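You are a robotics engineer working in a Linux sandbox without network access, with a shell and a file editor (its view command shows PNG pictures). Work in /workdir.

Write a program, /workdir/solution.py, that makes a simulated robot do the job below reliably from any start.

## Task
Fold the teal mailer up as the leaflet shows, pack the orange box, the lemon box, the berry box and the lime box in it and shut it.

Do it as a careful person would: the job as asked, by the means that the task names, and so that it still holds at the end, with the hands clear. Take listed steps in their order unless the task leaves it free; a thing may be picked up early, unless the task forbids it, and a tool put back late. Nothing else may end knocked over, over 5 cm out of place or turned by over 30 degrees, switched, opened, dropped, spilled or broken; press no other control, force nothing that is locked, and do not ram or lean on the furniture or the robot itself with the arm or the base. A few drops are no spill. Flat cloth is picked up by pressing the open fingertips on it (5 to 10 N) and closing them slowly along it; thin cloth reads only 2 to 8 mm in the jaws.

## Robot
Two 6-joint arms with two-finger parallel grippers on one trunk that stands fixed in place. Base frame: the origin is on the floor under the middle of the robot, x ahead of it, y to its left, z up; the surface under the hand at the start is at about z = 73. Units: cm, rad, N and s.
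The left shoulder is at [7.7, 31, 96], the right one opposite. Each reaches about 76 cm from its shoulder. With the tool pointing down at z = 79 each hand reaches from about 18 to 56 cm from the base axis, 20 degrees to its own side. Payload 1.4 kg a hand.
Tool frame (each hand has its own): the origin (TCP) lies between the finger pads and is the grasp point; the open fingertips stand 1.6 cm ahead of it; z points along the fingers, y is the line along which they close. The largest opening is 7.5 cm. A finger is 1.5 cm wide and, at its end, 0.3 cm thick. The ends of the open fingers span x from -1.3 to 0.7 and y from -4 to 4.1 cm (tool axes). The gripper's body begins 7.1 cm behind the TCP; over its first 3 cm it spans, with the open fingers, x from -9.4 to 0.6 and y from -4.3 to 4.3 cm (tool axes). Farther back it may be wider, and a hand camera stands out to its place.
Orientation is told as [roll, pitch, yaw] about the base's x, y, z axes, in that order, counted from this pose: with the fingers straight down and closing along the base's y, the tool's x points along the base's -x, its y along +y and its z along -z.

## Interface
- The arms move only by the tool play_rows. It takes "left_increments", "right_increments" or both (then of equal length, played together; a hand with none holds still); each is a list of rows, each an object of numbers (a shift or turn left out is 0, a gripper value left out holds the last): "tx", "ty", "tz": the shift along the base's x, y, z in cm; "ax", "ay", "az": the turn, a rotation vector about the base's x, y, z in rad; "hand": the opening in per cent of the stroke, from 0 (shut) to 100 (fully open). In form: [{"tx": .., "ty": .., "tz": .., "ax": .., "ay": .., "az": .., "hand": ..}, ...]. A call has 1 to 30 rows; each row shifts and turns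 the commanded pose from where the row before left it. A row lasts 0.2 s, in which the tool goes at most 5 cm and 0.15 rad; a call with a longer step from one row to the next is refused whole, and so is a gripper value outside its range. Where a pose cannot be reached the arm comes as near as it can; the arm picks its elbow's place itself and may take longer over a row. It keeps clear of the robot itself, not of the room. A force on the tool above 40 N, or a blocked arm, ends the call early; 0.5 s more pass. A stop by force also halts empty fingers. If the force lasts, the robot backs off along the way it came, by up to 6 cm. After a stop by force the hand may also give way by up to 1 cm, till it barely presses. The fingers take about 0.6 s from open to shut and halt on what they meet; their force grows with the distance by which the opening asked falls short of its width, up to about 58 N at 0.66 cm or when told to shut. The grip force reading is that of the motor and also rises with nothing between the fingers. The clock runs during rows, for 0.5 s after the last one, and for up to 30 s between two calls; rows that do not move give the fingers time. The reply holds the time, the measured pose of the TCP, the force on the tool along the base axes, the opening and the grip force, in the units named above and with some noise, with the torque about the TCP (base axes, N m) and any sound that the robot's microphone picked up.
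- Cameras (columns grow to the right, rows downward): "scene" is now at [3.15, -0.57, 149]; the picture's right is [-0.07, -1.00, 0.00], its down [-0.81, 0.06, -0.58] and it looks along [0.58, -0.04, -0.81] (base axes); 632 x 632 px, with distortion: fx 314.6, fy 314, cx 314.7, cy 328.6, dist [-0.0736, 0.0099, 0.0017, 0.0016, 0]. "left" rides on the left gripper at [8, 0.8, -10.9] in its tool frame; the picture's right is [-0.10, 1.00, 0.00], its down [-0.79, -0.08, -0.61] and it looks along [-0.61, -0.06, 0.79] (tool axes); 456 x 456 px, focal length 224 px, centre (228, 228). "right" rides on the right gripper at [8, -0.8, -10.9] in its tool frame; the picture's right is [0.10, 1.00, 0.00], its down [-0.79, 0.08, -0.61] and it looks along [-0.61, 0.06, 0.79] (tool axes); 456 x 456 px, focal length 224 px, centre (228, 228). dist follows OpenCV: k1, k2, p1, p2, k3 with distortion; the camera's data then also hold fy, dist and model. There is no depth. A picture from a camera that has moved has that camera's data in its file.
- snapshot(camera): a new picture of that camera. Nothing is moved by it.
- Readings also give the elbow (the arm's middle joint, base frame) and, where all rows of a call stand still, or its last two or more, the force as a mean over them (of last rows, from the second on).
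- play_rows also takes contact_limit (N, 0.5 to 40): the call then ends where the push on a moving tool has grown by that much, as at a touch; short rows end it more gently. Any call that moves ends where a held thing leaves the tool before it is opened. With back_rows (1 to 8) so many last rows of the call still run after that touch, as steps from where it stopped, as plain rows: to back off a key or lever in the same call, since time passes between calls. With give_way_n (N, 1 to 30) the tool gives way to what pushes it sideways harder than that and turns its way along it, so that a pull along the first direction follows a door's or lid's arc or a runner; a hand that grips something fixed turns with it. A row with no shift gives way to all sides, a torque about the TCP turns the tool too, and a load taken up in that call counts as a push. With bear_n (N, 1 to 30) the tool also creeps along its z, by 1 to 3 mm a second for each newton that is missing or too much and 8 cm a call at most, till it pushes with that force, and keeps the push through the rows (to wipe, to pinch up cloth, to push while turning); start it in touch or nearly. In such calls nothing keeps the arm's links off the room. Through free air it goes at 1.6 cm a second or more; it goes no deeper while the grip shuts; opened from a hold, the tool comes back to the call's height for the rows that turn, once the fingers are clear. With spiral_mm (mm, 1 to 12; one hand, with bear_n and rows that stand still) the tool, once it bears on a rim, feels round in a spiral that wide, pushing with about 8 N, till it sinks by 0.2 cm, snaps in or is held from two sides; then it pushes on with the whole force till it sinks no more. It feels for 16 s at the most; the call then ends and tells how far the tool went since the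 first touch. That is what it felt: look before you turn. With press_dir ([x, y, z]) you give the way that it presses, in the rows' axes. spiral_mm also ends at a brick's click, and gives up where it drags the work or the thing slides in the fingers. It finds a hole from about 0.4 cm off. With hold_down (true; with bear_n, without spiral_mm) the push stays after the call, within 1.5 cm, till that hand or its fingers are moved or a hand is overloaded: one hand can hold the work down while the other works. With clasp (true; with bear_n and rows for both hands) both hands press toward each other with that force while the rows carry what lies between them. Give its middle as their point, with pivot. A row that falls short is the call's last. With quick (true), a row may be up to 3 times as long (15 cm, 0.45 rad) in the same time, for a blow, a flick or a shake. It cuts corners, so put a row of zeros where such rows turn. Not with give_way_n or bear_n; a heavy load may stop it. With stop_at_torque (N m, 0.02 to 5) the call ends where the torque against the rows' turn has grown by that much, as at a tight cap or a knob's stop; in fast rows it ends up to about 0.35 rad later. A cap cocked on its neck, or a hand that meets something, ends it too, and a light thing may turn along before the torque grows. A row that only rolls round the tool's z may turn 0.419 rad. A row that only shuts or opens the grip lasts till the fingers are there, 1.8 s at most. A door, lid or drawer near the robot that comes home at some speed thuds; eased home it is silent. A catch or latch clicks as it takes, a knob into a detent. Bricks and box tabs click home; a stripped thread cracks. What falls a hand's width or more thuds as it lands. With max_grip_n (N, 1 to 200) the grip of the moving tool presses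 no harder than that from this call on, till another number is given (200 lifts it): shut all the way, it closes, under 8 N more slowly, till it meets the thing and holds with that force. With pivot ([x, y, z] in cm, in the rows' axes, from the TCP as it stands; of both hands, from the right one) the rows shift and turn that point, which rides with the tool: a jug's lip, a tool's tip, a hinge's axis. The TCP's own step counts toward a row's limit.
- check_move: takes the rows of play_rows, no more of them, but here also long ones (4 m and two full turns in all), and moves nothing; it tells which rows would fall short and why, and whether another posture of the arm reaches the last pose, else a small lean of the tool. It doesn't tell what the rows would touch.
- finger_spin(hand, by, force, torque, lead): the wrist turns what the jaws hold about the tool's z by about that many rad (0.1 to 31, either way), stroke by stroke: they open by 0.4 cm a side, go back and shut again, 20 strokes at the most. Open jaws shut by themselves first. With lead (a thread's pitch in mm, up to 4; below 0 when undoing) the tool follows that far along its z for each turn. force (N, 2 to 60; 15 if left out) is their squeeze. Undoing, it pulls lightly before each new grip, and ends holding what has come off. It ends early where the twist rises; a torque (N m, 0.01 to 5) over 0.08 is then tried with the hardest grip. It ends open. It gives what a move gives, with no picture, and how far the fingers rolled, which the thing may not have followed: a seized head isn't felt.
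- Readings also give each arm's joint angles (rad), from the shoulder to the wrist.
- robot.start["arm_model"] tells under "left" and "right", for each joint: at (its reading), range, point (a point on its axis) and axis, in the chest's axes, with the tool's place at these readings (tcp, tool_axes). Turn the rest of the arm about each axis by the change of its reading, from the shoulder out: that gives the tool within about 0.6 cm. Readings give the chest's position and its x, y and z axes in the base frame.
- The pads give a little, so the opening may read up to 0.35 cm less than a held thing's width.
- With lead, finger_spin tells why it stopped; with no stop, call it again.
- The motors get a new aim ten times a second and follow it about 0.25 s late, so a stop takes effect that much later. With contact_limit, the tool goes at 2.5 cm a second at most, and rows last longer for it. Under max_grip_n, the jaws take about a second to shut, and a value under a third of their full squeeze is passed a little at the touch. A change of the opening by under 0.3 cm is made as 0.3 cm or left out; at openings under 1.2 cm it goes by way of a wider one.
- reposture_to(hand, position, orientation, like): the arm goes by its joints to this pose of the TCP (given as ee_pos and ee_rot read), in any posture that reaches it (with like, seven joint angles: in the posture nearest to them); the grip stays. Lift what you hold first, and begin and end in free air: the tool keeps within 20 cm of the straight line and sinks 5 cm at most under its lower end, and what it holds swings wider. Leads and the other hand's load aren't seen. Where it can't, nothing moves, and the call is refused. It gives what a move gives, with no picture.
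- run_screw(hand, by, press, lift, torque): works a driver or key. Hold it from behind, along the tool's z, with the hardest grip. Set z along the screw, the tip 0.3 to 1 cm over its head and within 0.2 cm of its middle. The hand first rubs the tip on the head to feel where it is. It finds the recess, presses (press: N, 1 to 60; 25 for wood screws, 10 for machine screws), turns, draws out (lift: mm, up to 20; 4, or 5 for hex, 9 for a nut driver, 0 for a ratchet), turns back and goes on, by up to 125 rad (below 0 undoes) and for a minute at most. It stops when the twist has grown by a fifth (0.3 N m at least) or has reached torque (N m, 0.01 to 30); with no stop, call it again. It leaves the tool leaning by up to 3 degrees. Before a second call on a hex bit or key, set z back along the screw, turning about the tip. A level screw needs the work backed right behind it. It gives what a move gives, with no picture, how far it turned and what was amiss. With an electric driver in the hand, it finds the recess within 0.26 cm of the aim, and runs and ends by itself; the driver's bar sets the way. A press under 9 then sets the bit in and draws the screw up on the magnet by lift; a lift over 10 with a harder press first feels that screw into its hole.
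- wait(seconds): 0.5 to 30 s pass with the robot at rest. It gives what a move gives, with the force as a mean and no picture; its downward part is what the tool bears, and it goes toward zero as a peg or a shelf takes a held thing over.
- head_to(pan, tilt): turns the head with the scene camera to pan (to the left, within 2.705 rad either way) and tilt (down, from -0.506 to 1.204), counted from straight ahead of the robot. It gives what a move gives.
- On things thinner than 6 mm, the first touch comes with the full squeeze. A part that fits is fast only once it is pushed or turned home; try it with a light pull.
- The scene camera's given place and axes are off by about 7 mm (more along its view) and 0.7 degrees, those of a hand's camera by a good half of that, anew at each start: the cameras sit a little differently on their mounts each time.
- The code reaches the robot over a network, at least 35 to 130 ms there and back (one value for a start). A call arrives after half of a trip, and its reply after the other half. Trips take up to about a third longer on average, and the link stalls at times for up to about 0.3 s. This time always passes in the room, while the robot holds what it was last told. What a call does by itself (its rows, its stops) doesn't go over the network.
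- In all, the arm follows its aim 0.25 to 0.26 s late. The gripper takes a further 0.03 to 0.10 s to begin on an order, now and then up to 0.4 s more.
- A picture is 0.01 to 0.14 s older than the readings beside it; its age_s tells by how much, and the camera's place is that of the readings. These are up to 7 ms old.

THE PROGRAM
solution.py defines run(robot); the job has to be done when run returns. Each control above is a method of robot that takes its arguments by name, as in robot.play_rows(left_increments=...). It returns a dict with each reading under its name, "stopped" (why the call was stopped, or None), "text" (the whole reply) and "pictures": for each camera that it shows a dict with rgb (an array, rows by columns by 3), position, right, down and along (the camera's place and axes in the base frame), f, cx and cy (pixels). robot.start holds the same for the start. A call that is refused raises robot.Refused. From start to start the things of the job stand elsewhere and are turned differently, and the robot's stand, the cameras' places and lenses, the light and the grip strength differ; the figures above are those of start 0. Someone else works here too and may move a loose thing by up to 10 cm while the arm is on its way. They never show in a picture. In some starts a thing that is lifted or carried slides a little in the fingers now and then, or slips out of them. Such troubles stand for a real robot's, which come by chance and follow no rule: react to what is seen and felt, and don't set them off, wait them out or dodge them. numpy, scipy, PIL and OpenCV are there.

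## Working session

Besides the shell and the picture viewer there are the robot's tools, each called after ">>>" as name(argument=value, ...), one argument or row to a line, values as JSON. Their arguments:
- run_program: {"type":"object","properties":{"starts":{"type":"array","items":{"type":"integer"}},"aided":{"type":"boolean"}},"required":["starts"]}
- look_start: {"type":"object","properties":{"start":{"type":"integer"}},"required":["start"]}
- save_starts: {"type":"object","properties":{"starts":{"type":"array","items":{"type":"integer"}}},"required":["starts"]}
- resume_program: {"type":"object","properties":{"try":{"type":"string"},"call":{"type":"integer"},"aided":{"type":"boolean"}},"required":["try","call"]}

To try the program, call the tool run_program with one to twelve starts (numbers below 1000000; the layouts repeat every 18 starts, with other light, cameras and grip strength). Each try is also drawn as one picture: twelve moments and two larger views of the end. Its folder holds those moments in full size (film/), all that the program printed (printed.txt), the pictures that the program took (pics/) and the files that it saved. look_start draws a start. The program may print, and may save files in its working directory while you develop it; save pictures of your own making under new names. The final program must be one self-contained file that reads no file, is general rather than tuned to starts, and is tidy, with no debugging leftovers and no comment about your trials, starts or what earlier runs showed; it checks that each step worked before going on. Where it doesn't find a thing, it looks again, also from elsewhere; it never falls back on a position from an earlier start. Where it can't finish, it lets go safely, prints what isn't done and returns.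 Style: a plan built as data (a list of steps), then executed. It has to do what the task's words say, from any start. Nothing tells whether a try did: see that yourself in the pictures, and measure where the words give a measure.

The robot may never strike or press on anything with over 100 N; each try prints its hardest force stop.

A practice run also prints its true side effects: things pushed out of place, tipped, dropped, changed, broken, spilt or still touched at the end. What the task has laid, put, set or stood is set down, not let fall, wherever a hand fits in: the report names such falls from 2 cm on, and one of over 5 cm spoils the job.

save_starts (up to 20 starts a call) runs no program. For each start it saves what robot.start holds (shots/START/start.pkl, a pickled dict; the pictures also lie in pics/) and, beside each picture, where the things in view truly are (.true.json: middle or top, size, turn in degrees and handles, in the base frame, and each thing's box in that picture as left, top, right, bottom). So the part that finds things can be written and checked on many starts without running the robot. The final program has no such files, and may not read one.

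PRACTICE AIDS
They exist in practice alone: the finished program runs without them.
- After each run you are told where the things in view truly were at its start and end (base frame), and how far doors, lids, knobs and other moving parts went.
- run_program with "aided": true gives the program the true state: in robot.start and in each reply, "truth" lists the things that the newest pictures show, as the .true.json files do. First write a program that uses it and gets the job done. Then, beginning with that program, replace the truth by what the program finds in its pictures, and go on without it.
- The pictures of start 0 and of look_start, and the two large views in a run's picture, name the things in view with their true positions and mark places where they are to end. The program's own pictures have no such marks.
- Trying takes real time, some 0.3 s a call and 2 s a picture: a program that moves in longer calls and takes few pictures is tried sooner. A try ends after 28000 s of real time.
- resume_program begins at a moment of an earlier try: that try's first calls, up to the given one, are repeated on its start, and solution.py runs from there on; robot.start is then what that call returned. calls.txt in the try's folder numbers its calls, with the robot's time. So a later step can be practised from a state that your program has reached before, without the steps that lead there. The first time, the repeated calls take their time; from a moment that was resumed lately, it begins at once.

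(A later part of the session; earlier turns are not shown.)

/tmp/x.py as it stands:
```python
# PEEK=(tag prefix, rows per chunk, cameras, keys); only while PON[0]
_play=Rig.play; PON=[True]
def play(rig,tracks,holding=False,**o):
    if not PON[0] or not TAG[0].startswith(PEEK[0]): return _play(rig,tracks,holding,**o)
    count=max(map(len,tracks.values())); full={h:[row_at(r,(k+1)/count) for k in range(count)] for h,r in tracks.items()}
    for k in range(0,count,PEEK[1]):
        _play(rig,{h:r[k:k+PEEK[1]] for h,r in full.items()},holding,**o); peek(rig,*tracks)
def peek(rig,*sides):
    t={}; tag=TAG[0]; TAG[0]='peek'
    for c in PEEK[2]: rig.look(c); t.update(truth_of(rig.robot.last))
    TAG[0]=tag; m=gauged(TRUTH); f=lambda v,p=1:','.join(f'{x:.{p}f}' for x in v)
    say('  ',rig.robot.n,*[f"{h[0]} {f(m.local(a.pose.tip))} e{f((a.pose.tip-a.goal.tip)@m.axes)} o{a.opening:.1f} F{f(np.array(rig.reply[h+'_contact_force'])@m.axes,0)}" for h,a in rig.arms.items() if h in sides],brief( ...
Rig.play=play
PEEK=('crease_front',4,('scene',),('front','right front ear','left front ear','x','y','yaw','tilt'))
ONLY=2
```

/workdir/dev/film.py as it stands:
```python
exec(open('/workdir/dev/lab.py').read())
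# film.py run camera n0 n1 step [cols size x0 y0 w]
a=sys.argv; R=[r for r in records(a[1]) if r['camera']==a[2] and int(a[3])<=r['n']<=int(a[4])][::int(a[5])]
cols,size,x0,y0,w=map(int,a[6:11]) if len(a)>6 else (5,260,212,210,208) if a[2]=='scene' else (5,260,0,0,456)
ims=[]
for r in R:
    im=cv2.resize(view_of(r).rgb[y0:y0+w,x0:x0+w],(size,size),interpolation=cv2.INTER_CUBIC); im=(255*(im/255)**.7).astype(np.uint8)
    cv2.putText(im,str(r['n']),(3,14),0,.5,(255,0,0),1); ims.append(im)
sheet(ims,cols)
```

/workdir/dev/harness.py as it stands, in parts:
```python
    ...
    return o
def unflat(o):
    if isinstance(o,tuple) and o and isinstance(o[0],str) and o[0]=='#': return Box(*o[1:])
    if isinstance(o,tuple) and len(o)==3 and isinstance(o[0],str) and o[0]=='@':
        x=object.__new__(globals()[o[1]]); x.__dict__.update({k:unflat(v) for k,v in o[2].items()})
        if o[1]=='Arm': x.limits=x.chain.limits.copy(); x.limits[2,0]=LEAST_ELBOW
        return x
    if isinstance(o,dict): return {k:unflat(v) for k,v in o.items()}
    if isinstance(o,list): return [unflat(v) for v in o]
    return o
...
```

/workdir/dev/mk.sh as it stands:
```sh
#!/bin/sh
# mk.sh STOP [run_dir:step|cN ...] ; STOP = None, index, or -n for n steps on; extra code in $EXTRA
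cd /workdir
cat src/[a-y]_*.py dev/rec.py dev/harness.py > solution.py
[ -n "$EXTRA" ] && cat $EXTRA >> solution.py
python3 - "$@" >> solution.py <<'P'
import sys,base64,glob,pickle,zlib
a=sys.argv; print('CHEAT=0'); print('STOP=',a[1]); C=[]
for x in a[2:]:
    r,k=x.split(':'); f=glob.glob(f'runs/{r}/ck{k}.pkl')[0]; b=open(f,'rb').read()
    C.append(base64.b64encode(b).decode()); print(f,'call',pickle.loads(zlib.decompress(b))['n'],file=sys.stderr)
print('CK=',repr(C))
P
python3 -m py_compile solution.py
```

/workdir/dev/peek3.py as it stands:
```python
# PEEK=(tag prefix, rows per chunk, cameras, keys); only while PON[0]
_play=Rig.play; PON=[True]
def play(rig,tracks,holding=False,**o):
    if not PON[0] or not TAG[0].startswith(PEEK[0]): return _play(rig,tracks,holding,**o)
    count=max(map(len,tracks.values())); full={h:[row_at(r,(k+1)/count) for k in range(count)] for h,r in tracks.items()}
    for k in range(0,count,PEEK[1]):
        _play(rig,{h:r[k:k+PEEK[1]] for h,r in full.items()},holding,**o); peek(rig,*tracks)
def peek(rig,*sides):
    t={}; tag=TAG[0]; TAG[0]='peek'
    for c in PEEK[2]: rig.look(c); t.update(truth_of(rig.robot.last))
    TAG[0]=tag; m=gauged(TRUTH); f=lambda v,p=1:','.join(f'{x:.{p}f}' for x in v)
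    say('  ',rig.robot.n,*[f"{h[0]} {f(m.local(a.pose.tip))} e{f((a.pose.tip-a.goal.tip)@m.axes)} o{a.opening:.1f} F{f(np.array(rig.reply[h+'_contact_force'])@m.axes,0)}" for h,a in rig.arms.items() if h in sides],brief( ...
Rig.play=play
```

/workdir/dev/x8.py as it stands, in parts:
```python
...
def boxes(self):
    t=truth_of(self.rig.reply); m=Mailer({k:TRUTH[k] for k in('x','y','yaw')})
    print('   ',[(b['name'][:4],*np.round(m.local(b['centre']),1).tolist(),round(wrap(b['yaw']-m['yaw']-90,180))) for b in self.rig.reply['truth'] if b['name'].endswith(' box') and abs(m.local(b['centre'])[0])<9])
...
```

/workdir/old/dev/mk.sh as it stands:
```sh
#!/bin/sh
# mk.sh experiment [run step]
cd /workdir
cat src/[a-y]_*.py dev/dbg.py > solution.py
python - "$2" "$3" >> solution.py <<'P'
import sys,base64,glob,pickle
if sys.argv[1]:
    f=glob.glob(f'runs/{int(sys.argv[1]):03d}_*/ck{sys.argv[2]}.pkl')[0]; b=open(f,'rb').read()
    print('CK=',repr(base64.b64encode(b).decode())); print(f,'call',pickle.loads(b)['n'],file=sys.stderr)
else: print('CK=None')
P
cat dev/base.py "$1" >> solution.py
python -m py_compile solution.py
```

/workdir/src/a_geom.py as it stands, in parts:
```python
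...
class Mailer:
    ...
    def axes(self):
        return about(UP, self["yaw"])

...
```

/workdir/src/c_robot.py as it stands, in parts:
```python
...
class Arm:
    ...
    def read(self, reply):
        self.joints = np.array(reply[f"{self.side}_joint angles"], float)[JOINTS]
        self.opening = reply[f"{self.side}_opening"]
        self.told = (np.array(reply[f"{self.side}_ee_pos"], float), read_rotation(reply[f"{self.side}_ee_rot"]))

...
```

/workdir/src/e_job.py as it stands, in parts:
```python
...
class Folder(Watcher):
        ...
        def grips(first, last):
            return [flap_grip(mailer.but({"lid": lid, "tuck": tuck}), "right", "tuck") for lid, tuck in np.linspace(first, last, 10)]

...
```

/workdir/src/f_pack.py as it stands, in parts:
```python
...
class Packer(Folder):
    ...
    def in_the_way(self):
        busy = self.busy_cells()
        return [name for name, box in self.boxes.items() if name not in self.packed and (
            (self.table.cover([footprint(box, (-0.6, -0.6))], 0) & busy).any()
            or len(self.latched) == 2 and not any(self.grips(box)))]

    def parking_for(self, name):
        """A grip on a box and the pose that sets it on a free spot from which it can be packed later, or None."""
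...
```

```bash
cd /workdir && cut -c1-130 runs/137_*/log.txt | awk '/^\[/{n=0} {n++} n>6 || /^\[/' | head -75
```

```text
[c242 t435] crease_front
   254 l -5.3,1.5,1.6 e0.2,0.1,0.1 o0.0 F1,2,-2 front=23 x=41.4 y=1.9 yaw=-89
   257 l -5.7,1.1,0.1 e-0.1,-0.4,-0.4 o0.0 F0,1,8 front=23 x=41.4 y=1.9 yaw=-89
   259 l -6.0,1.0,-0.1 e-0.4,-0.5,-0.6 o0.0 F-1,-1,16 front=23 x=41.4 y=1.9 yaw=-89
   261 r 8.7,-5.1,8.3 e0.0,-0.1,-0.3 o4.0 F-0,-1,1 front=23 x=41.4 y=1.9 yaw=-89
   263 r 4.7,-9.0,7.2 e0.2,-0.2,-0.4 o4.0 F0,0,2 front=23 x=41.4 y=1.9 yaw=-89
   265 r 4.7,-9.5,1.5 e0.2,-0.4,-0.3 o4.0 F1,-0,5 front=23 x=41.4 y=1.9 yaw=-89
   267 r 4.8,-9.4,1.6 e0.3,-0.3,-0.2 o4.0 F2,-4,1 front=23 x=41.4 y=1.9 yaw=-89
   269 r 4.0,-8.7,2.0 e-0.5,0.5,0.2 o4.0 F1,-0,2 front=23 x=41.4 y=1.9 yaw=-89
   271 r 4.5,-9.2,1.6 e-0.0,-0.1,-0.2 o4.0 F-2,2,-1 front=23 x=41.4 y=1.9 yaw=-89
   273 r 4.6,-8.9,1.5 e0.1,-1.5,-0.4 o4.0 F6,-6,9 front=23 x=41.4 y=1.9 yaw=-89
   275 r 4.7,-7.2,3.1 e0.1,-0.6,-0.4 o4.0 F2,-2,-1 front=30 x=41.4 y=1.9 yaw=-89
   277 r 4.6,-5.7,4.3 e0.1,-0.3,-0.3 o4.0 F1,-0,-2 front=52 x=41.4 y=1.9 yaw=-89
   279 r 4.6,-4.8,4.4 e0.2,-0.5,-0.4 o4.0 F1,-3,-3 front=62 x=41.6 y=1.8 yaw=-88
   281 r 4.6,-4.1,4.1 e0.4,-0.7,-0.6 o4.0 F2,-4,1 front=71 x=41.9 y=1.7 yaw=-86
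   283 r 4.6,-3.7,3.6 e0.5,-0.9,-0.6 o4.0 F2,-5,-1 front=76 x=42.3 y=1.7 yaw=-84
   285 r 4.5,-3.3,2.5 e0.3,-1.5,-0.9 o4.0 F1,-6,2 front=80 x=42.3 y=1.7 yaw=-83
   287 r 4.6,-3.2,1.1 e0.3,-2.1,-1.2 o4.0 F0,-6,3 front=80 x=42.4 y=1.7 yaw=-83
   290 r 4.5,-3.5,2.1 e0.5,-1.6,-1.1 o4.0 F-1,1,-2 front=76 x=42.7 y=1.6 yaw=-81
   292 r 4.4,-4.0,3.3 e0.5,-1.2,-0.8 o4.0 F-1,2,-2 front=73 x=42.7 y=1.6 yaw=-81
   294 r 4.1,-4.8,4.1 e0.4,-0.8,-0.6 o4.0 F0,1,1 front=65 x=42.7 y=1.6 yaw=-81
   296 r 3.9,-5.7,4.7 e0.4,-0.4,-0.3 o4.0 F0,3,-2 front=57 x=42.7 y=1.6 yaw=-81
   298 r 3.3,-7.3,7.3 e0.1,0.3,0.3 o4.0 F1,-1,-2 front=45 x=42.7 y=1.6 yaw=-81
   300 r 3.2,-7.1,11.2 e-0.0,0.3,0.3 o4.0 F-1,-1,-2 front=45 x=42.7 y=1.6 yaw=-81
   302 r 15.2,-6.2,14.5 e-0.1,0.2,0.1 o7.5 F-0,-1,-2 front=45 x=42.7 y=1.6 yaw=-81
   304 r 18.0,-7.2,16.4 e-0.1,0.2,0.1 o7.5 F-1,-2,-0 front=45 x=42.7 y=1.6 yaw=-81
   306 l -6.6,1.0,2.4 e0.1,0.1,0.3 o0.0 F2,1,-1 front=45 x=42.7 y=1.6 yaw=-81
   308 l -9.9,0.3,7.9 e-0.1,-0.1,0.1 o0.0 F0,1,-0 front=45 x=42.7 y=1.6 yaw=-81
   310 l -10.5,0.6,9.7 e-0.0,0.2,0.3 o0.0 F-1,-2,-1 front=45 x=42.7 y=1.6 yaw=-81
   312 l -20.7,-1.2,16.2 e-0.1,0.1,-0.1 o7.5 F0,-1,-1 x=42.7 y=1.6 yaw=-81
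     -> front=46 back=80 lbe=2 rfe=2 rw=22 x=43.1 y=1.4 yaw=-81 ERR 
[c315 t490] crease_front
   327 l -5.6,1.3,1.5 e-0.1,-0.1,0.0 o0.0 F-1,-2,-1 front=45 x=42.7 y=1.6 yaw=-81
   329 l -6.0,1.0,0.1 e-0.5,-0.4,-0.4 o0.0 F1,0,8 front=45 x=42.7 y=1.6 yaw=-81
   331 l -6.2,0.9,-0.1 e-0.7,-0.5,-0.6 o0.0 F-1,-3,19 front=45 x=42.7 y=1.6 yaw=-81
   333 r 8.8,-6.6,9.0 e-0.0,-0.2,-0.4 o4.0 F1,-1,2 front=45 x=42.7 y=1.6 yaw=-81
   335 r 4.6,-8.9,7.9 e0.1,-0.2,-0.5 o4.0 F0,1,-1 front=45 x=42.7 y=1.6 yaw=-81
   337 r 4.7,-9.3,2.1 e0.1,-0.3,-0.3 o4.0 F-0,1,3 front=45 x=42.7 y=1.6 yaw=-81
   339 r 4.6,-8.8,2.5 e-0.0,0.2,0.0 o4.0 F-0,-0,-2 front=45 x=42.7 y=1.6 yaw=-81
   341 r 4.6,-8.8,2.6 e-0.0,0.2,0.2 o4.0 F0,0,-3 front=45 x=42.7 y=1.6 yaw=-81
   343 r 4.6,-9.0,2.4 e0.1,-0.1,-0.1 o4.0 F-1,1,-0 front=45 x=42.7 y=1.6 yaw=-81
   345 r 4.4,-7.0,2.9 e-0.2,0.1,0.2 o4.0 F-0,1,-3 front=45 x=42.7 y=1.6 yaw=-81
   347 r 4.4,-6.1,4.2 e-0.2,-0.0,0.0 o4.0 F2,-1,-2 front=49 x=42.7 y=1.6 yaw=-81
   349 r 4.5,-4.9,4.7 e-0.1,-0.1,0.0 o4.0 F0,-3,-1 front=65 x=42.7 y=1.6 yaw=-81
   351 r 4.6,-3.4,4.9 e0.0,0.0,0.1 o4.0 F1,-5,1 front=86 x=42.7 y=1.6 yaw=-81
   353 r 4.5,-2.2,4.6 e-0.0,0.0,0.1 o4.0 F-1,-5,1 front=106 x=42.8 y=1.6 yaw=-81
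   355 r 4.6,-0.9,3.9 e0.0,0.1,0.1 o4.0 F0,-4,2 front=127 x=42.8 y=1.6 yaw=-81
   357 r 4.6,-0.2,3.2 e0.0,-0.1,0.3 o4.0 F1,-6,5 front=140 rfe=-4 lfe=-4 x=42.8 y=1.6 yaw=-81
   359 r 4.6,-0.0,2.9 e0.0,-0.3,0.5 o4.0 F1,-5,6 front=145 rfe=-13 lfe=-13 x=42.8 y=1.6 yaw=-81
   362 r 4.3,-0.4,3.5 e-0.2,-0.1,0.3 o4.0 F-1,1,-1 front=138 rfe=-6 lfe=-6 x=42.8 y=1.6 yaw=-81
   364 r 4.5,-1.7,4.1 e-0.1,-0.5,-0.0 o4.0 F-0,2,-1 front=117 rfe=-6 lfe=-6 x=42.8 y=1.6 yaw=-81
   366 r 4.6,-2.8,4.6 e0.1,-0.5,-0.1 o4.0 F-1,3,-0 front=97 rfe=-6 lfe=-6 x=42.8 y=1.6 yaw=-81
   368 r 4.5,-3.9,4.9 e-0.0,-0.2,-0.0 o4.0 F-1,2,-1 front=86 rfe=-6 lfe=-6 x=42.8 y=1.6 yaw=-81
   370 r 4.6,-5.8,7.2 e0.0,0.1,0.2 o4.0 F-1,1,-1 front=86 rfe=-6 lfe=-6 x=42.8 y=1.6 yaw=-81
   372 r 4.6,-5.6,11.1 e0.1,0.1,0.1 o4.0 F-1,-0,-2 front=86 rfe=-6 lfe=-6 x=42.8 y=1.6 yaw=-81
   374 r 13.8,-5.6,13.6 e-0.1,0.2,-0.1 o7.5 F-0,1,-2 front=86 rfe=-6 lfe=-6 x=42.8 y=1.6 yaw=-81
   376 r 17.9,-7.3,16.3 e-0.1,0.2,-0.0 o7.5 F-1,1,-0 front=86 lfe=-6 x=42.8 y=1.6 yaw=-81
   378 l -6.5,1.0,2.3 e0.0,0.1,0.3 o0.0 F2,1,-1 front=86 lfe=-6 x=42.9 y=1.5 yaw=-81
   380 l -9.7,-0.1,8.0 e-0.2,-0.1,0.1 o0.0 F2,2,-1 front=86 rfe=-6 lfe=-6 x=42.9 y=1.5 yaw=-81
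   382 l -10.4,-0.4,9.5 e-0.2,-0.2,0.2 o0.0 F1,1,-0 front=86 rfe=-6 lfe=-6 x=42.9 y=1.5 yaw=-81
   384 l -20.8,-1.3,16.4 e-0.1,0.2,0.1 o7.5 F1,-0,-1 rfe=-6 lfe=-6 x=42.9 y=1.5 yaw=-81
     -> front=88 tuck=1 lfe=-7 lbe=-1 rfe=-4 ERR 
   389 l -32.1,-3.6,20.5 e-0.1,0.0,0.2 o7.5 F1,0,-2 r 30.4,-12.4,20.4 e-0.1,0.1,0.1 o7.5 F-1,-0,-3 rfe=-6 lfe=-6 x=42.9 y=1.5 yaw=
   391 l -41.8,-9.9,26.1 e-0.1,0.1,0.1 o7.5 F0,1,-0 r 39.1,-22.6,26.1 e-0.2,0.0,0.1 o7.5 F-2,-1,-3 rfe=-6 lfe=-6 x=42.9 y=1.5 yaw=
```

```bash
cd /workdir && diff bak/src_127/c_robot.py src/c_robot.py | head -120; diff bak/src_127/e_job.py src/e_job.py | grep -n -i -A3 -B3 "front\|holding" | head -80; grep -B6 "crease_front" runs/127_start{4,12,20,23}/log.txt runs/129_start22/log.txt| grep -o "front=[0-9]*" | tr '\n' ' '
```

```text
12a13
> LANDING = 1.0                                                           # height from which fingers sink slowly
63c64,65
<         self.forget_aim()
---
>         self.rest_here()
>         self.aim, self.aim_known = self.told, True
70,72c72,73
<     def forget_aim(self):
<         """Take the arm's present place for its aim, as the robot does after a stop."""
<         self.aim = self.told
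---
>     def rest_here(self):
>         """Give up the arm's goal for its present place."""
101c102
<         for pitch in (0, 10, 20, 30, 38):
---
>         for pitch in (0, 10, 20, 30, 38, 45, 52):
110a112,126
>     @property
>     def bend(self):
>         """By how much the joints give way to the force that the arm is to exert."""
>         return self.tip_jacobian(self.wanted).T @ self.force / 100 / STIFFNESS
> 
>     def shares(self, first, last):
>         """How far each row goes along a straight way; rows are short where the fingers come down on the table."""
>         count = 1 + int(first.rows_to(last, last.pace))
>         high, low = (pose.tip[2] - TABLE_Z - abs(pose.axes[2, 1]) * self.opening / 2 for pose in (first, last))
>         if low > LANDING or high - low < 0.45 * count:
>             return np.arange(1, count + 1) / count
>         split = max(high - LANDING, 0) / (high - low)
>         return np.r_[np.linspace(0, split, 1 + int(np.ceil(split * count)))[1:],
>                      np.linspace(split, 1, 2 + int((1 - split) * (high - low) / 0.4))[1:]]
> 
121,123c137,138
<                 count = 1 + int(last.rows_to(pose, pose.pace))
<                 for k in range(1, count + 1):
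<                     between = last.toward(pose, k / count)
---
>                 for share in self.shares(last, pose):
>                     between = last.toward(pose, share)
148d162
<         bend = self.tip_jacobian(joints).T @ force / 100 / STIFFNESS
150c164
<         aim = self.chain.pose(np.clip(joints + self.lead + self.trim + bend - SAG, low + 0.01, high - 0.01))
---
>         aim = self.chain.pose(np.clip(joints + self.lead + self.trim + self.bend - SAG, low + 0.01, high - 0.01))
152a167,171
>     def guess_aim(self):
>         """Where the robot aims after a stop: at the arm's place, less what a push has sprung back by since."""
>         sprung = 0.55 * np.clip(self.bend, -FRICTION, FRICTION)
>         self.aim, self.aim_known = self.chain.pose(self.joints + sprung), False
> 
208c227
<                         self.arms[side].forget_aim()
---
>                         self.arms[side].rest_here()
219c238
<             arm.aim = arm.told
---
>             arm.guess_aim()
275c294,295
<         arm.forget_aim()
---
>         arm.rest_here()
>         arm.guess_aim()
281c301,303
<         self.arms[side].forget_aim()
---
>         arm = self.arms[side]
>         arm.rest_here()
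>         arm.aim, arm.aim_known = arm.told, True
286,287c308,310
<         picture = self.robot.snapshot(camera=camera)["pictures"][camera]
<         view = View(camera, picture)
---
>         reply = self.robot.snapshot(camera=camera)
>         self.clicks += "click" in str(reply.get("heard"))
>         view = View(camera, reply["pictures"][camera])
25-<     """Both fingertips against the outside of a side wall."""
26-<     return Stance(mailer, side, 0, 54).at([SIDE_U + 0.7 + clear, -0.8, 1.8 + height], (-force, 0, 0), 5.5, 0.8 + height / 4)
27----
28:> def on_front_wall(mailer, side, opening=0):
29:>     point, _ = outside(mailer, side, "front", 5, -8.4, 0)
30:>     return Stance(mailer, side, 0, 45, 90 - mailer["front"], 90).at(point, opening=opening)
31-133,136c135,138
32-< def box_grip(bottom, axes, pitch, height=0.8):
33-<     """The jaws across a box with this middle of its underside and these axes, the camera toward its x."""
--
100-<             goal = final
101----
102->     def tow(self, place):
103:>         """Take the mailer by its front wall and draw it to a place."""
104->         mailer, arms = self.mailer, self.rig.arms
105->         goal = mailer.but({key: place[key] for key in PLACE})
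106:>         side = max(SIDES, key=lambda side: (arms[side].reaches([on_front_wall(mailer, side)]), not half_rolled(mailer, side),
107->                                             SIDES[side] * wrap(mailer["yaw"] - goal["yaw"])))
108:>         self.pinch(side, on_front_wall(mailer, side, 3.2), 20)
109:>         self.rig.move(side, on_front_wall(goal, side).shifted(0, pace=0.7))
110->         self.rig.settle(side)
111->         self.withdraw(side, opening=3)
112->         return goal
--
146-> 
147->     def slide(self, name):
148->         """Take the mailer nearer to one of its working places; gives where it should have come to."""
149:>         goal = (self.tow if self.mailer["front"] > 65 else self.nudge)(self.table.places[name])
150-307c312
151:<             self.sweep("right", "front", BEHIND_FRONT, 0.15, 10, [(0, -1.4, 6), (0, -1.7, 0)], gap=4)
152----
153:>             self.sweep("right", "front", BEHIND_FRONT, 0.15, 10, [(0, -1.4, 6), (0, -1.7, 0.1)], gap=4)
154-356a362
155->         stance, rubbed = Stance(mailer, side, -90, 38), side in self.rubbed
156-358,365c364,365
front=16 
```

```bash
cd /workdir && cat dev/peek3.py > /tmp/x.py && cat >> /tmp/x.py <<'E'
PEEK=('crease_ears',4,('left','right','scene'),('front','right front ear','x','y','yaw'))
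ONLY=1
E
EXTRA=/tmp/x.py sh dev/mk.sh -1 129_start21:c321
```

```text
runs/129_start21/ckc321.pkl call 321
```

>>> resume_program(
  try="129_start21",
  call=321,
  aided=true,
)

```text
start 21: the program ran to its end; ended at 708 s after 197 calls; force stops 0; side effects: none; picture: runs/138_start21/film.png
truly, at the start (base frame, cm): teal mailer middle [43.3, -1.9, 73.1], turned -56.0 degrees; orange box middle [56.4, 30.5, 73.9], turned -11.0 degrees; teal mailer inside top [43.6, -1.7, 73.2], turned -56.0 degrees; lemon box middle [47.3, -26.7, 73.9], turned -168.0 degrees; berry box middle [69.2, 22.3, 73.9], turned 143.0 degrees; lime box middle [60.7, -21.5, 73.9], turned -82.0 degrees; teal mailer left inner wall middle [34.2, 11.5, 73.1], turned to -0.0 degrees (shut 90.0, open 0.0); teal mailer left wall top middle [35.7, 9.3, 73.1], turned to -0.0 degrees (shut 90.0, open 0.0); teal mailer left outer wall middle [37.2, 7.1, 73.1], turned to -0.0 degrees (shut 90.0, open 0.0); teal mailer left back ear middle [43.6, 10.6, 73.1], turned to 0.0 degrees (shut 90.0, open 0.0); teal mailer left front ear middle [31.6, 2.5, 73.1], turned to -0.0 degrees (shut 90.0, open 0.0); teal mailer left lid wing middle [50.4, 14.1, 73.1], turned to 0.0 degrees (shut 90.0, open 0.0); teal mailer back wall middle [49.4, 2.3, 73.1], turned to -0.0 degrees (shut 90.0, open 0.0); teal mailer front wall middle [37.2, -6.0, 73.1], turned to 0.0 degrees (shut 90.0, open 0.0); teal mailer lid middle [55.4, 6.3, 73.1], turned to -0.0 degrees (shut 90.0, open 0.0); flask cup middle [52.5, -60.0, 89.6], turned -90.0 degrees
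truly, at the end (base frame, cm): teal mailer middle [42.4, 1.8, 73.1], turned -88.0 degrees; orange box middle [56.4, 30.5, 73.9], turned -11.0 degrees; teal mailer inside top [42.8, 1.9, 73.2], turned -88.0 degrees; lemon box middle [47.3, -26.7, 73.9], turned -168.0 degrees; berry box middle [38.3, 30.9, 73.9], turned -180.0 degrees; lime box middle [49.6, -33.7, 73.9], turned 180.0 degrees; flask cup middle [52.5, -60.0, 89.6], turned -90.0 degrees; cracked liner middle [54.5, -44.0, 81.7], turned 90.0 degrees; flask casing middle [52.5, -60.0, 80.5], turned -90.0 degrees; teal mailer left inner wall middle [41.8, 18.0, 73.1], turned to 0.1 degrees (shut 90.0, open 0.0); mill crank middle [54.0, 55.3, 76.1], turned -90.0 degrees; teal mailer left front ear middle [36.0, 11.7, 75.2], turned to -8.1 degrees (shut 90.0, open 0.0); ring burr middle [48.5, 63.5, 74.3], turned -120.0 degrees; teal mailer left wall top middle [41.9, 15.4, 73.1], turned to -0.1 degrees (shut 90.0, open 0.0); teal mailer right inner wall middle [43.1, -14.3, 73.1], turned to 0.0 degrees (shut 90.0, open 0.0); teal mailer left lid wing middle [49.6, 11.4, 82.7], turned to 0.1 degrees (shut 90.0, open 0.0)
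truly, parts that move: teal mailer left inner wall turns from 90 (shut) to 0 (open) degrees: -0 at the start, -0 to 0.1 on the way, 0.1 at the end; teal mailer left wall top turns from 90 (shut) to 0 (open) degrees: -0 at the start, -0.1 to -0 on the way, -0.1 at the end; teal mailer left outer wall turns from 90 (shut) to 0 (open) degrees: -0 at the start, -0.1 to 0.4 on the way, 0 at the end; teal mailer left back ear turns from 90 (shut) to 0 (open) degrees: 0 at the start, -1.2 to 0 on the way, -1 at the end; teal mailer left front ear turns from 90 (shut) to 0 (open) degrees: -0 at the start, -20 to 0.3 on the way, -8.1 at the end; teal mailer left lid wing turns from 90 (shut) to 0 (open) degrees: 0 at the start, 0 to 0.1 on the way, 0.1 at the end; teal mailer back wall turns from 90 (shut) to 0 (open) degrees: -0 at the start, -0 to 82.2 on the way, 74.4 at the end; teal mailer front wall turns from 90 (shut) to 0 (open) degrees: 0 at the start, 0 to 146.1 on the way, 69.8 at the end
FAILED 10 could not fold the right ears in
c 518 cpu 11 {}
```

```bash
cd /workdir && cut -c1-130 runs/138_*/log.txt | grep " r " | head -32
```

```text
   366 r 18.8,-6.5,13.4 e-0.1,-0.1,-0.3 o3.0 F0,1,1 front=74 x=42.3 y=1.9 yaw=-88
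   370 r 17.9,-7.9,11.4 e-0.1,-0.2,-0.3 o0.0 F0,-0,1 front=74 x=42.3 y=1.9 yaw=-88
   374 r 16.7,-8.4,9.8 e-0.2,-0.3,-0.4 o0.0 F-1,-0,1 front=74 rfe=-8 x=42.3 y=1.9 yaw=-88
   378 r 16.0,-8.0,8.4 e-0.1,-0.3,-0.3 o0.0 F-2,1,1 front=74 rfe=-8 x=42.3 y=1.9 yaw=-88
   382 r 16.1,-7.2,7.1 e-0.1,-0.4,-0.4 o0.0 F-0,0,2 front=74 rfe=-8 x=42.3 y=1.9 yaw=-88
   386 r 13.2,-7.1,2.2 e-0.1,-0.3,-0.3 o0.0 F1,1,2 front=74 rfe=-8 x=42.3 y=1.9 yaw=-88
   390 r 13.2,-6.9,2.5 e-0.0,-0.1,-0.0 o0.0 F-1,-1,-1 front=74 rfe=-8 x=42.3 y=1.9 yaw=-88
   394 r 10.8,-5.8,1.3 e0.1,1.0,0.3 o0.0 F3,-0,1 front=68 rfe=-11 x=42.3 y=1.9 yaw=-88
   398 r 11.1,-5.2,1.2 e-0.1,0.4,0.1 o0.0 F0,-1,1 front=70 rfe=-9 x=42.3 y=1.9 yaw=-88
   402 r 10.9,-3.9,1.6 e-0.1,0.5,0.1 o0.0 F0,-2,1 front=70 rfe=-9 x=42.3 y=1.9 yaw=-88
   406 r 10.3,-2.9,2.0 e-0.2,0.5,0.2 o0.0 F0,-2,1 front=70 rfe=-9 x=42.3 y=1.9 yaw=-88
   410 r 9.4,-2.1,2.2 e-0.2,0.5,0.2 o0.0 F2,-2,1 front=70 rfe=-9 x=42.3 y=1.9 yaw=-88
   414 r 8.4,-1.9,2.2 e-0.3,0.4,0.3 o0.0 F0,-1,1 front=70 rfe=-9 x=42.3 y=1.9 yaw=-88
   418 r 7.3,-1.9,2.1 e-0.4,0.3,0.3 o0.0 F1,-2,1 front=70 rfe=-9 x=42.3 y=1.9 yaw=-88
   422 r 6.4,-2.3,2.0 e-0.3,0.0,0.3 o0.0 F2,-3,2 front=70 rfe=-9 x=42.3 y=1.9 yaw=-88
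   426 r 5.6,-2.9,1.8 e-0.3,-0.2,0.1 o0.0 F1,-2,1 front=70 rfe=-9 x=42.3 y=1.9 yaw=-88
   430 r 5.3,-3.3,1.7 e-0.3,-0.3,0.1 o0.0 F0,-1,0 front=70 rfe=-9 x=42.3 y=1.9 yaw=-88
   435 r 6.1,-2.8,1.5 e-0.0,-0.3,-0.2 o0.0 F-1,2,-2 front=70 rfe=-9 x=42.3 y=1.9 yaw=-88
   439 r 6.9,-2.3,1.7 e-0.1,-0.0,0.0 o0.0 F-0,1,-1 front=70 rfe=-9 x=42.3 y=1.9 yaw=-88
   443 r 8.0,-2.2,1.7 e0.0,-0.0,0.0 o0.0 F-0,3,-2 front=70 rfe=-9 x=42.3 y=1.9 yaw=-88
   447 r 8.9,-2.6,1.7 e-0.0,-0.1,0.0 o0.0 F-1,1,-1 front=70 rfe=-9 x=42.3 y=1.9 yaw=-88
   451 r 13.4,-2.3,6.5 e0.0,0.2,0.1 o0.0 F-0,0,-2 front=70 rfe=-9 x=42.3 y=1.9 yaw=-88
   455 r 14.4,-2.3,8.3 e-0.0,0.3,0.1 o0.0 F-0,-1,-2 front=70 rfe=-9 x=42.4 y=1.9 yaw=-88
   459 r 14.5,-4.4,10.1 e-0.2,0.2,0.1 o7.5 F-1,1,-1 front=70 rfe=-9 x=42.4 y=1.9 yaw=-88
   463 r 15.5,-5.9,11.7 e-0.1,0.2,0.1 o7.5 F-0,2,-1 front=70 rfe=-9 x=42.4 y=1.9 yaw=-88
   467 r 16.8,-6.3,13.0 e-0.2,0.4,0.2 o7.5 F0,2,-1 front=70 rfe=-9 x=42.4 y=1.9 yaw=-88
   471 r 18.1,-5.9,14.4 e-0.2,0.4,0.2 o7.5 F-0,3,-0 front=70 x=42.4 y=1.9 yaw=-88
   475 r 18.9,-4.9,16.1 e-0.2,0.2,0.3 o7.5 F-1,-1,-1 front=70 x=42.4 y=1.9 yaw=-88
   479 r 19.0,-4.6,16.5 e-0.1,0.2,0.2 o7.5 F-0,3,-1 front=70 x=42.4 y=1.9 yaw=-88
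   514 l -31.0,-6.9,20.4 e-0.0,0.1,0.1 o7.5 F0,0,-1 r 32.0,-8.2,20.3 e-0.1,-0.0,0.0 o7.5 F-1,-2,-2 rfe=-9 x=42.4 y=1.8 yaw=-88
   518 l -39.9,-14.3,26.1 e0.0,0.2,0.1 o7.5 F0,1,-1 r 42.0,-17.2,26.0 e-0.1,0.0,0.0 o7.5 F1,1,0 x=42.4 y=1.8 yaw=-88
```

```bash
cd /workdir && cat > dev/ck.py <<'E'
exec(open('/workdir/dev/lab.py').read())
import zlib,base64
src=open('/workdir/dev/harness.py').read(); exec(src[src.index('def unflat'):src.index('ROBOT=[')])
def load(p): 
    c=pickle.loads(zlib.decompress(open(f'/workdir/runs/{p}.pkl','rb').read())); return unflat(c['job']),c
def yaw_of(b): return np.degrees(np.arctan2(b.axes[1,0],b.axes[0,0]))
E
cat > /tmp/t.py <<'E'
exec(open('/workdir/dev/ck.py').read())
for n in (637,650,662,675,777):
    job,c=load(f'129_start19/ckc{n}')
    print(n,job.table.edges,job.in_the_way(),{k:(*b.bottom[:2].round(1),round(yaw_of(b))) for k,b in job.boxes.items()},{k:np.round(v[:2],1).tolist() for k,v in c['boxt'].items()})
    for k in job.in_the_way(): print('   ',k,list(job.grips(job.boxes[k])),job.parking_for(k) is not None)
E
python3 /tmp/t.py; python3 dev/film.py 129_start19 scene 630 700 3 2 600 0 100 632 2>&1 | tail -1; grep -n "park" runs/129_start19/log.txt | head -5
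```

```text
637 (np.float64(29.5), np.float64(74.0), np.float64(54.5)) ['lemon', 'lime'] {'orange': (np.float64(38.2), np.float64(30.7), 1), 'lemon': (np.float64(45.0), np.float64(-28.1), 26), 'berry': (np.float64(48.8), np.float64(31.6), 0), 'lime': (np.float64(50.3), np.float64(-32.3), 174)} {'orange': [37.2, 31.2], 'lemon': [44.4, -27.7], 'berry': [47.9, 32.1], 'lime': [49.7, -31.9]}
    lemon [] False
    lime [] False
650 (np.float64(29.5), np.float64(74.0), np.float64(54.5)) ['lemon', 'lime'] {'orange': (np.float64(38.2), np.float64(30.7), 1), 'lemon': (np.float64(35.4), np.float64(-30.5), 26), 'berry': (np.float64(48.8), np.float64(31.6), 0), 'lime': (np.float64(50.3), np.float64(-32.4), 174)} {'orange': [37.2, 31.2], 'lemon': [34.8, -30.1], 'berry': [47.9, 32.1], 'lime': [49.7, -31.9]}
    lemon [] False
    lime [] False
662 (np.float64(29.5), np.float64(74.0), np.float64(54.5)) ['lemon', 'lime'] {'orange': (np.float64(38.2), np.float64(30.7), 1), 'lemon': (np.float64(45.6), np.float64(-28.5), 26), 'berry': (np.float64(48.8), np.float64(31.6), 0), 'lime': (np.float64(50.3), np.float64(-32.3), 174)} {'orange': [37.2, 31.2], 'lemon': [45.0, -28.0], 'berry': [47.9, 32.1], 'lime': [49.7, -31.9]}
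    lemon [] False
    lime [] False
675 (np.float64(29.5), np.float64(74.0), np.float64(54.5)) ['lemon', 'lime'] {'orange': (np.float64(38.2), np.float64(30.7), 1), 'lemon': (np.float64(35.8), np.float64(-29.7), 27), 'berry': (np.float64(48.8), np.float64(31.6), 1), 'lime': (np.float64(50.3), np.float64(-32.4), 174)} {'orange': [37.2, 31.2], 'lemon': [35.2, -29.3], 'berry': [47.9, 32.1], 'lime': [49.7, -31.9]}
    lemon [] False
    lime [] False
777 (np.float64(29.5), np.float64(74.0), np.float64(54.5)) ['lemon', 'lime'] {'orange': (np.float64(38.2), np.float64(30.7), 1), 'lemon': (np.float64(37.1), np.float64(-29.2), 24), 'berry': (np.float64(48.8), np.float64(31.6), 0), 'lime': (np.float64(50.5), np.float64(-32.5), 175)} {'orange': [37.2, 31.2], 'lemon': [36.5, -28.8], 'berry': [47.9, 32.1], 'lime': [49.9, -32.1]}
    lemon [] False
    lime [] False
5:[c16 t31] park
6:[c30 t66] park
7:[c48 t99] park
8:[c61 t121] park
88:[c637 t1217] park
```

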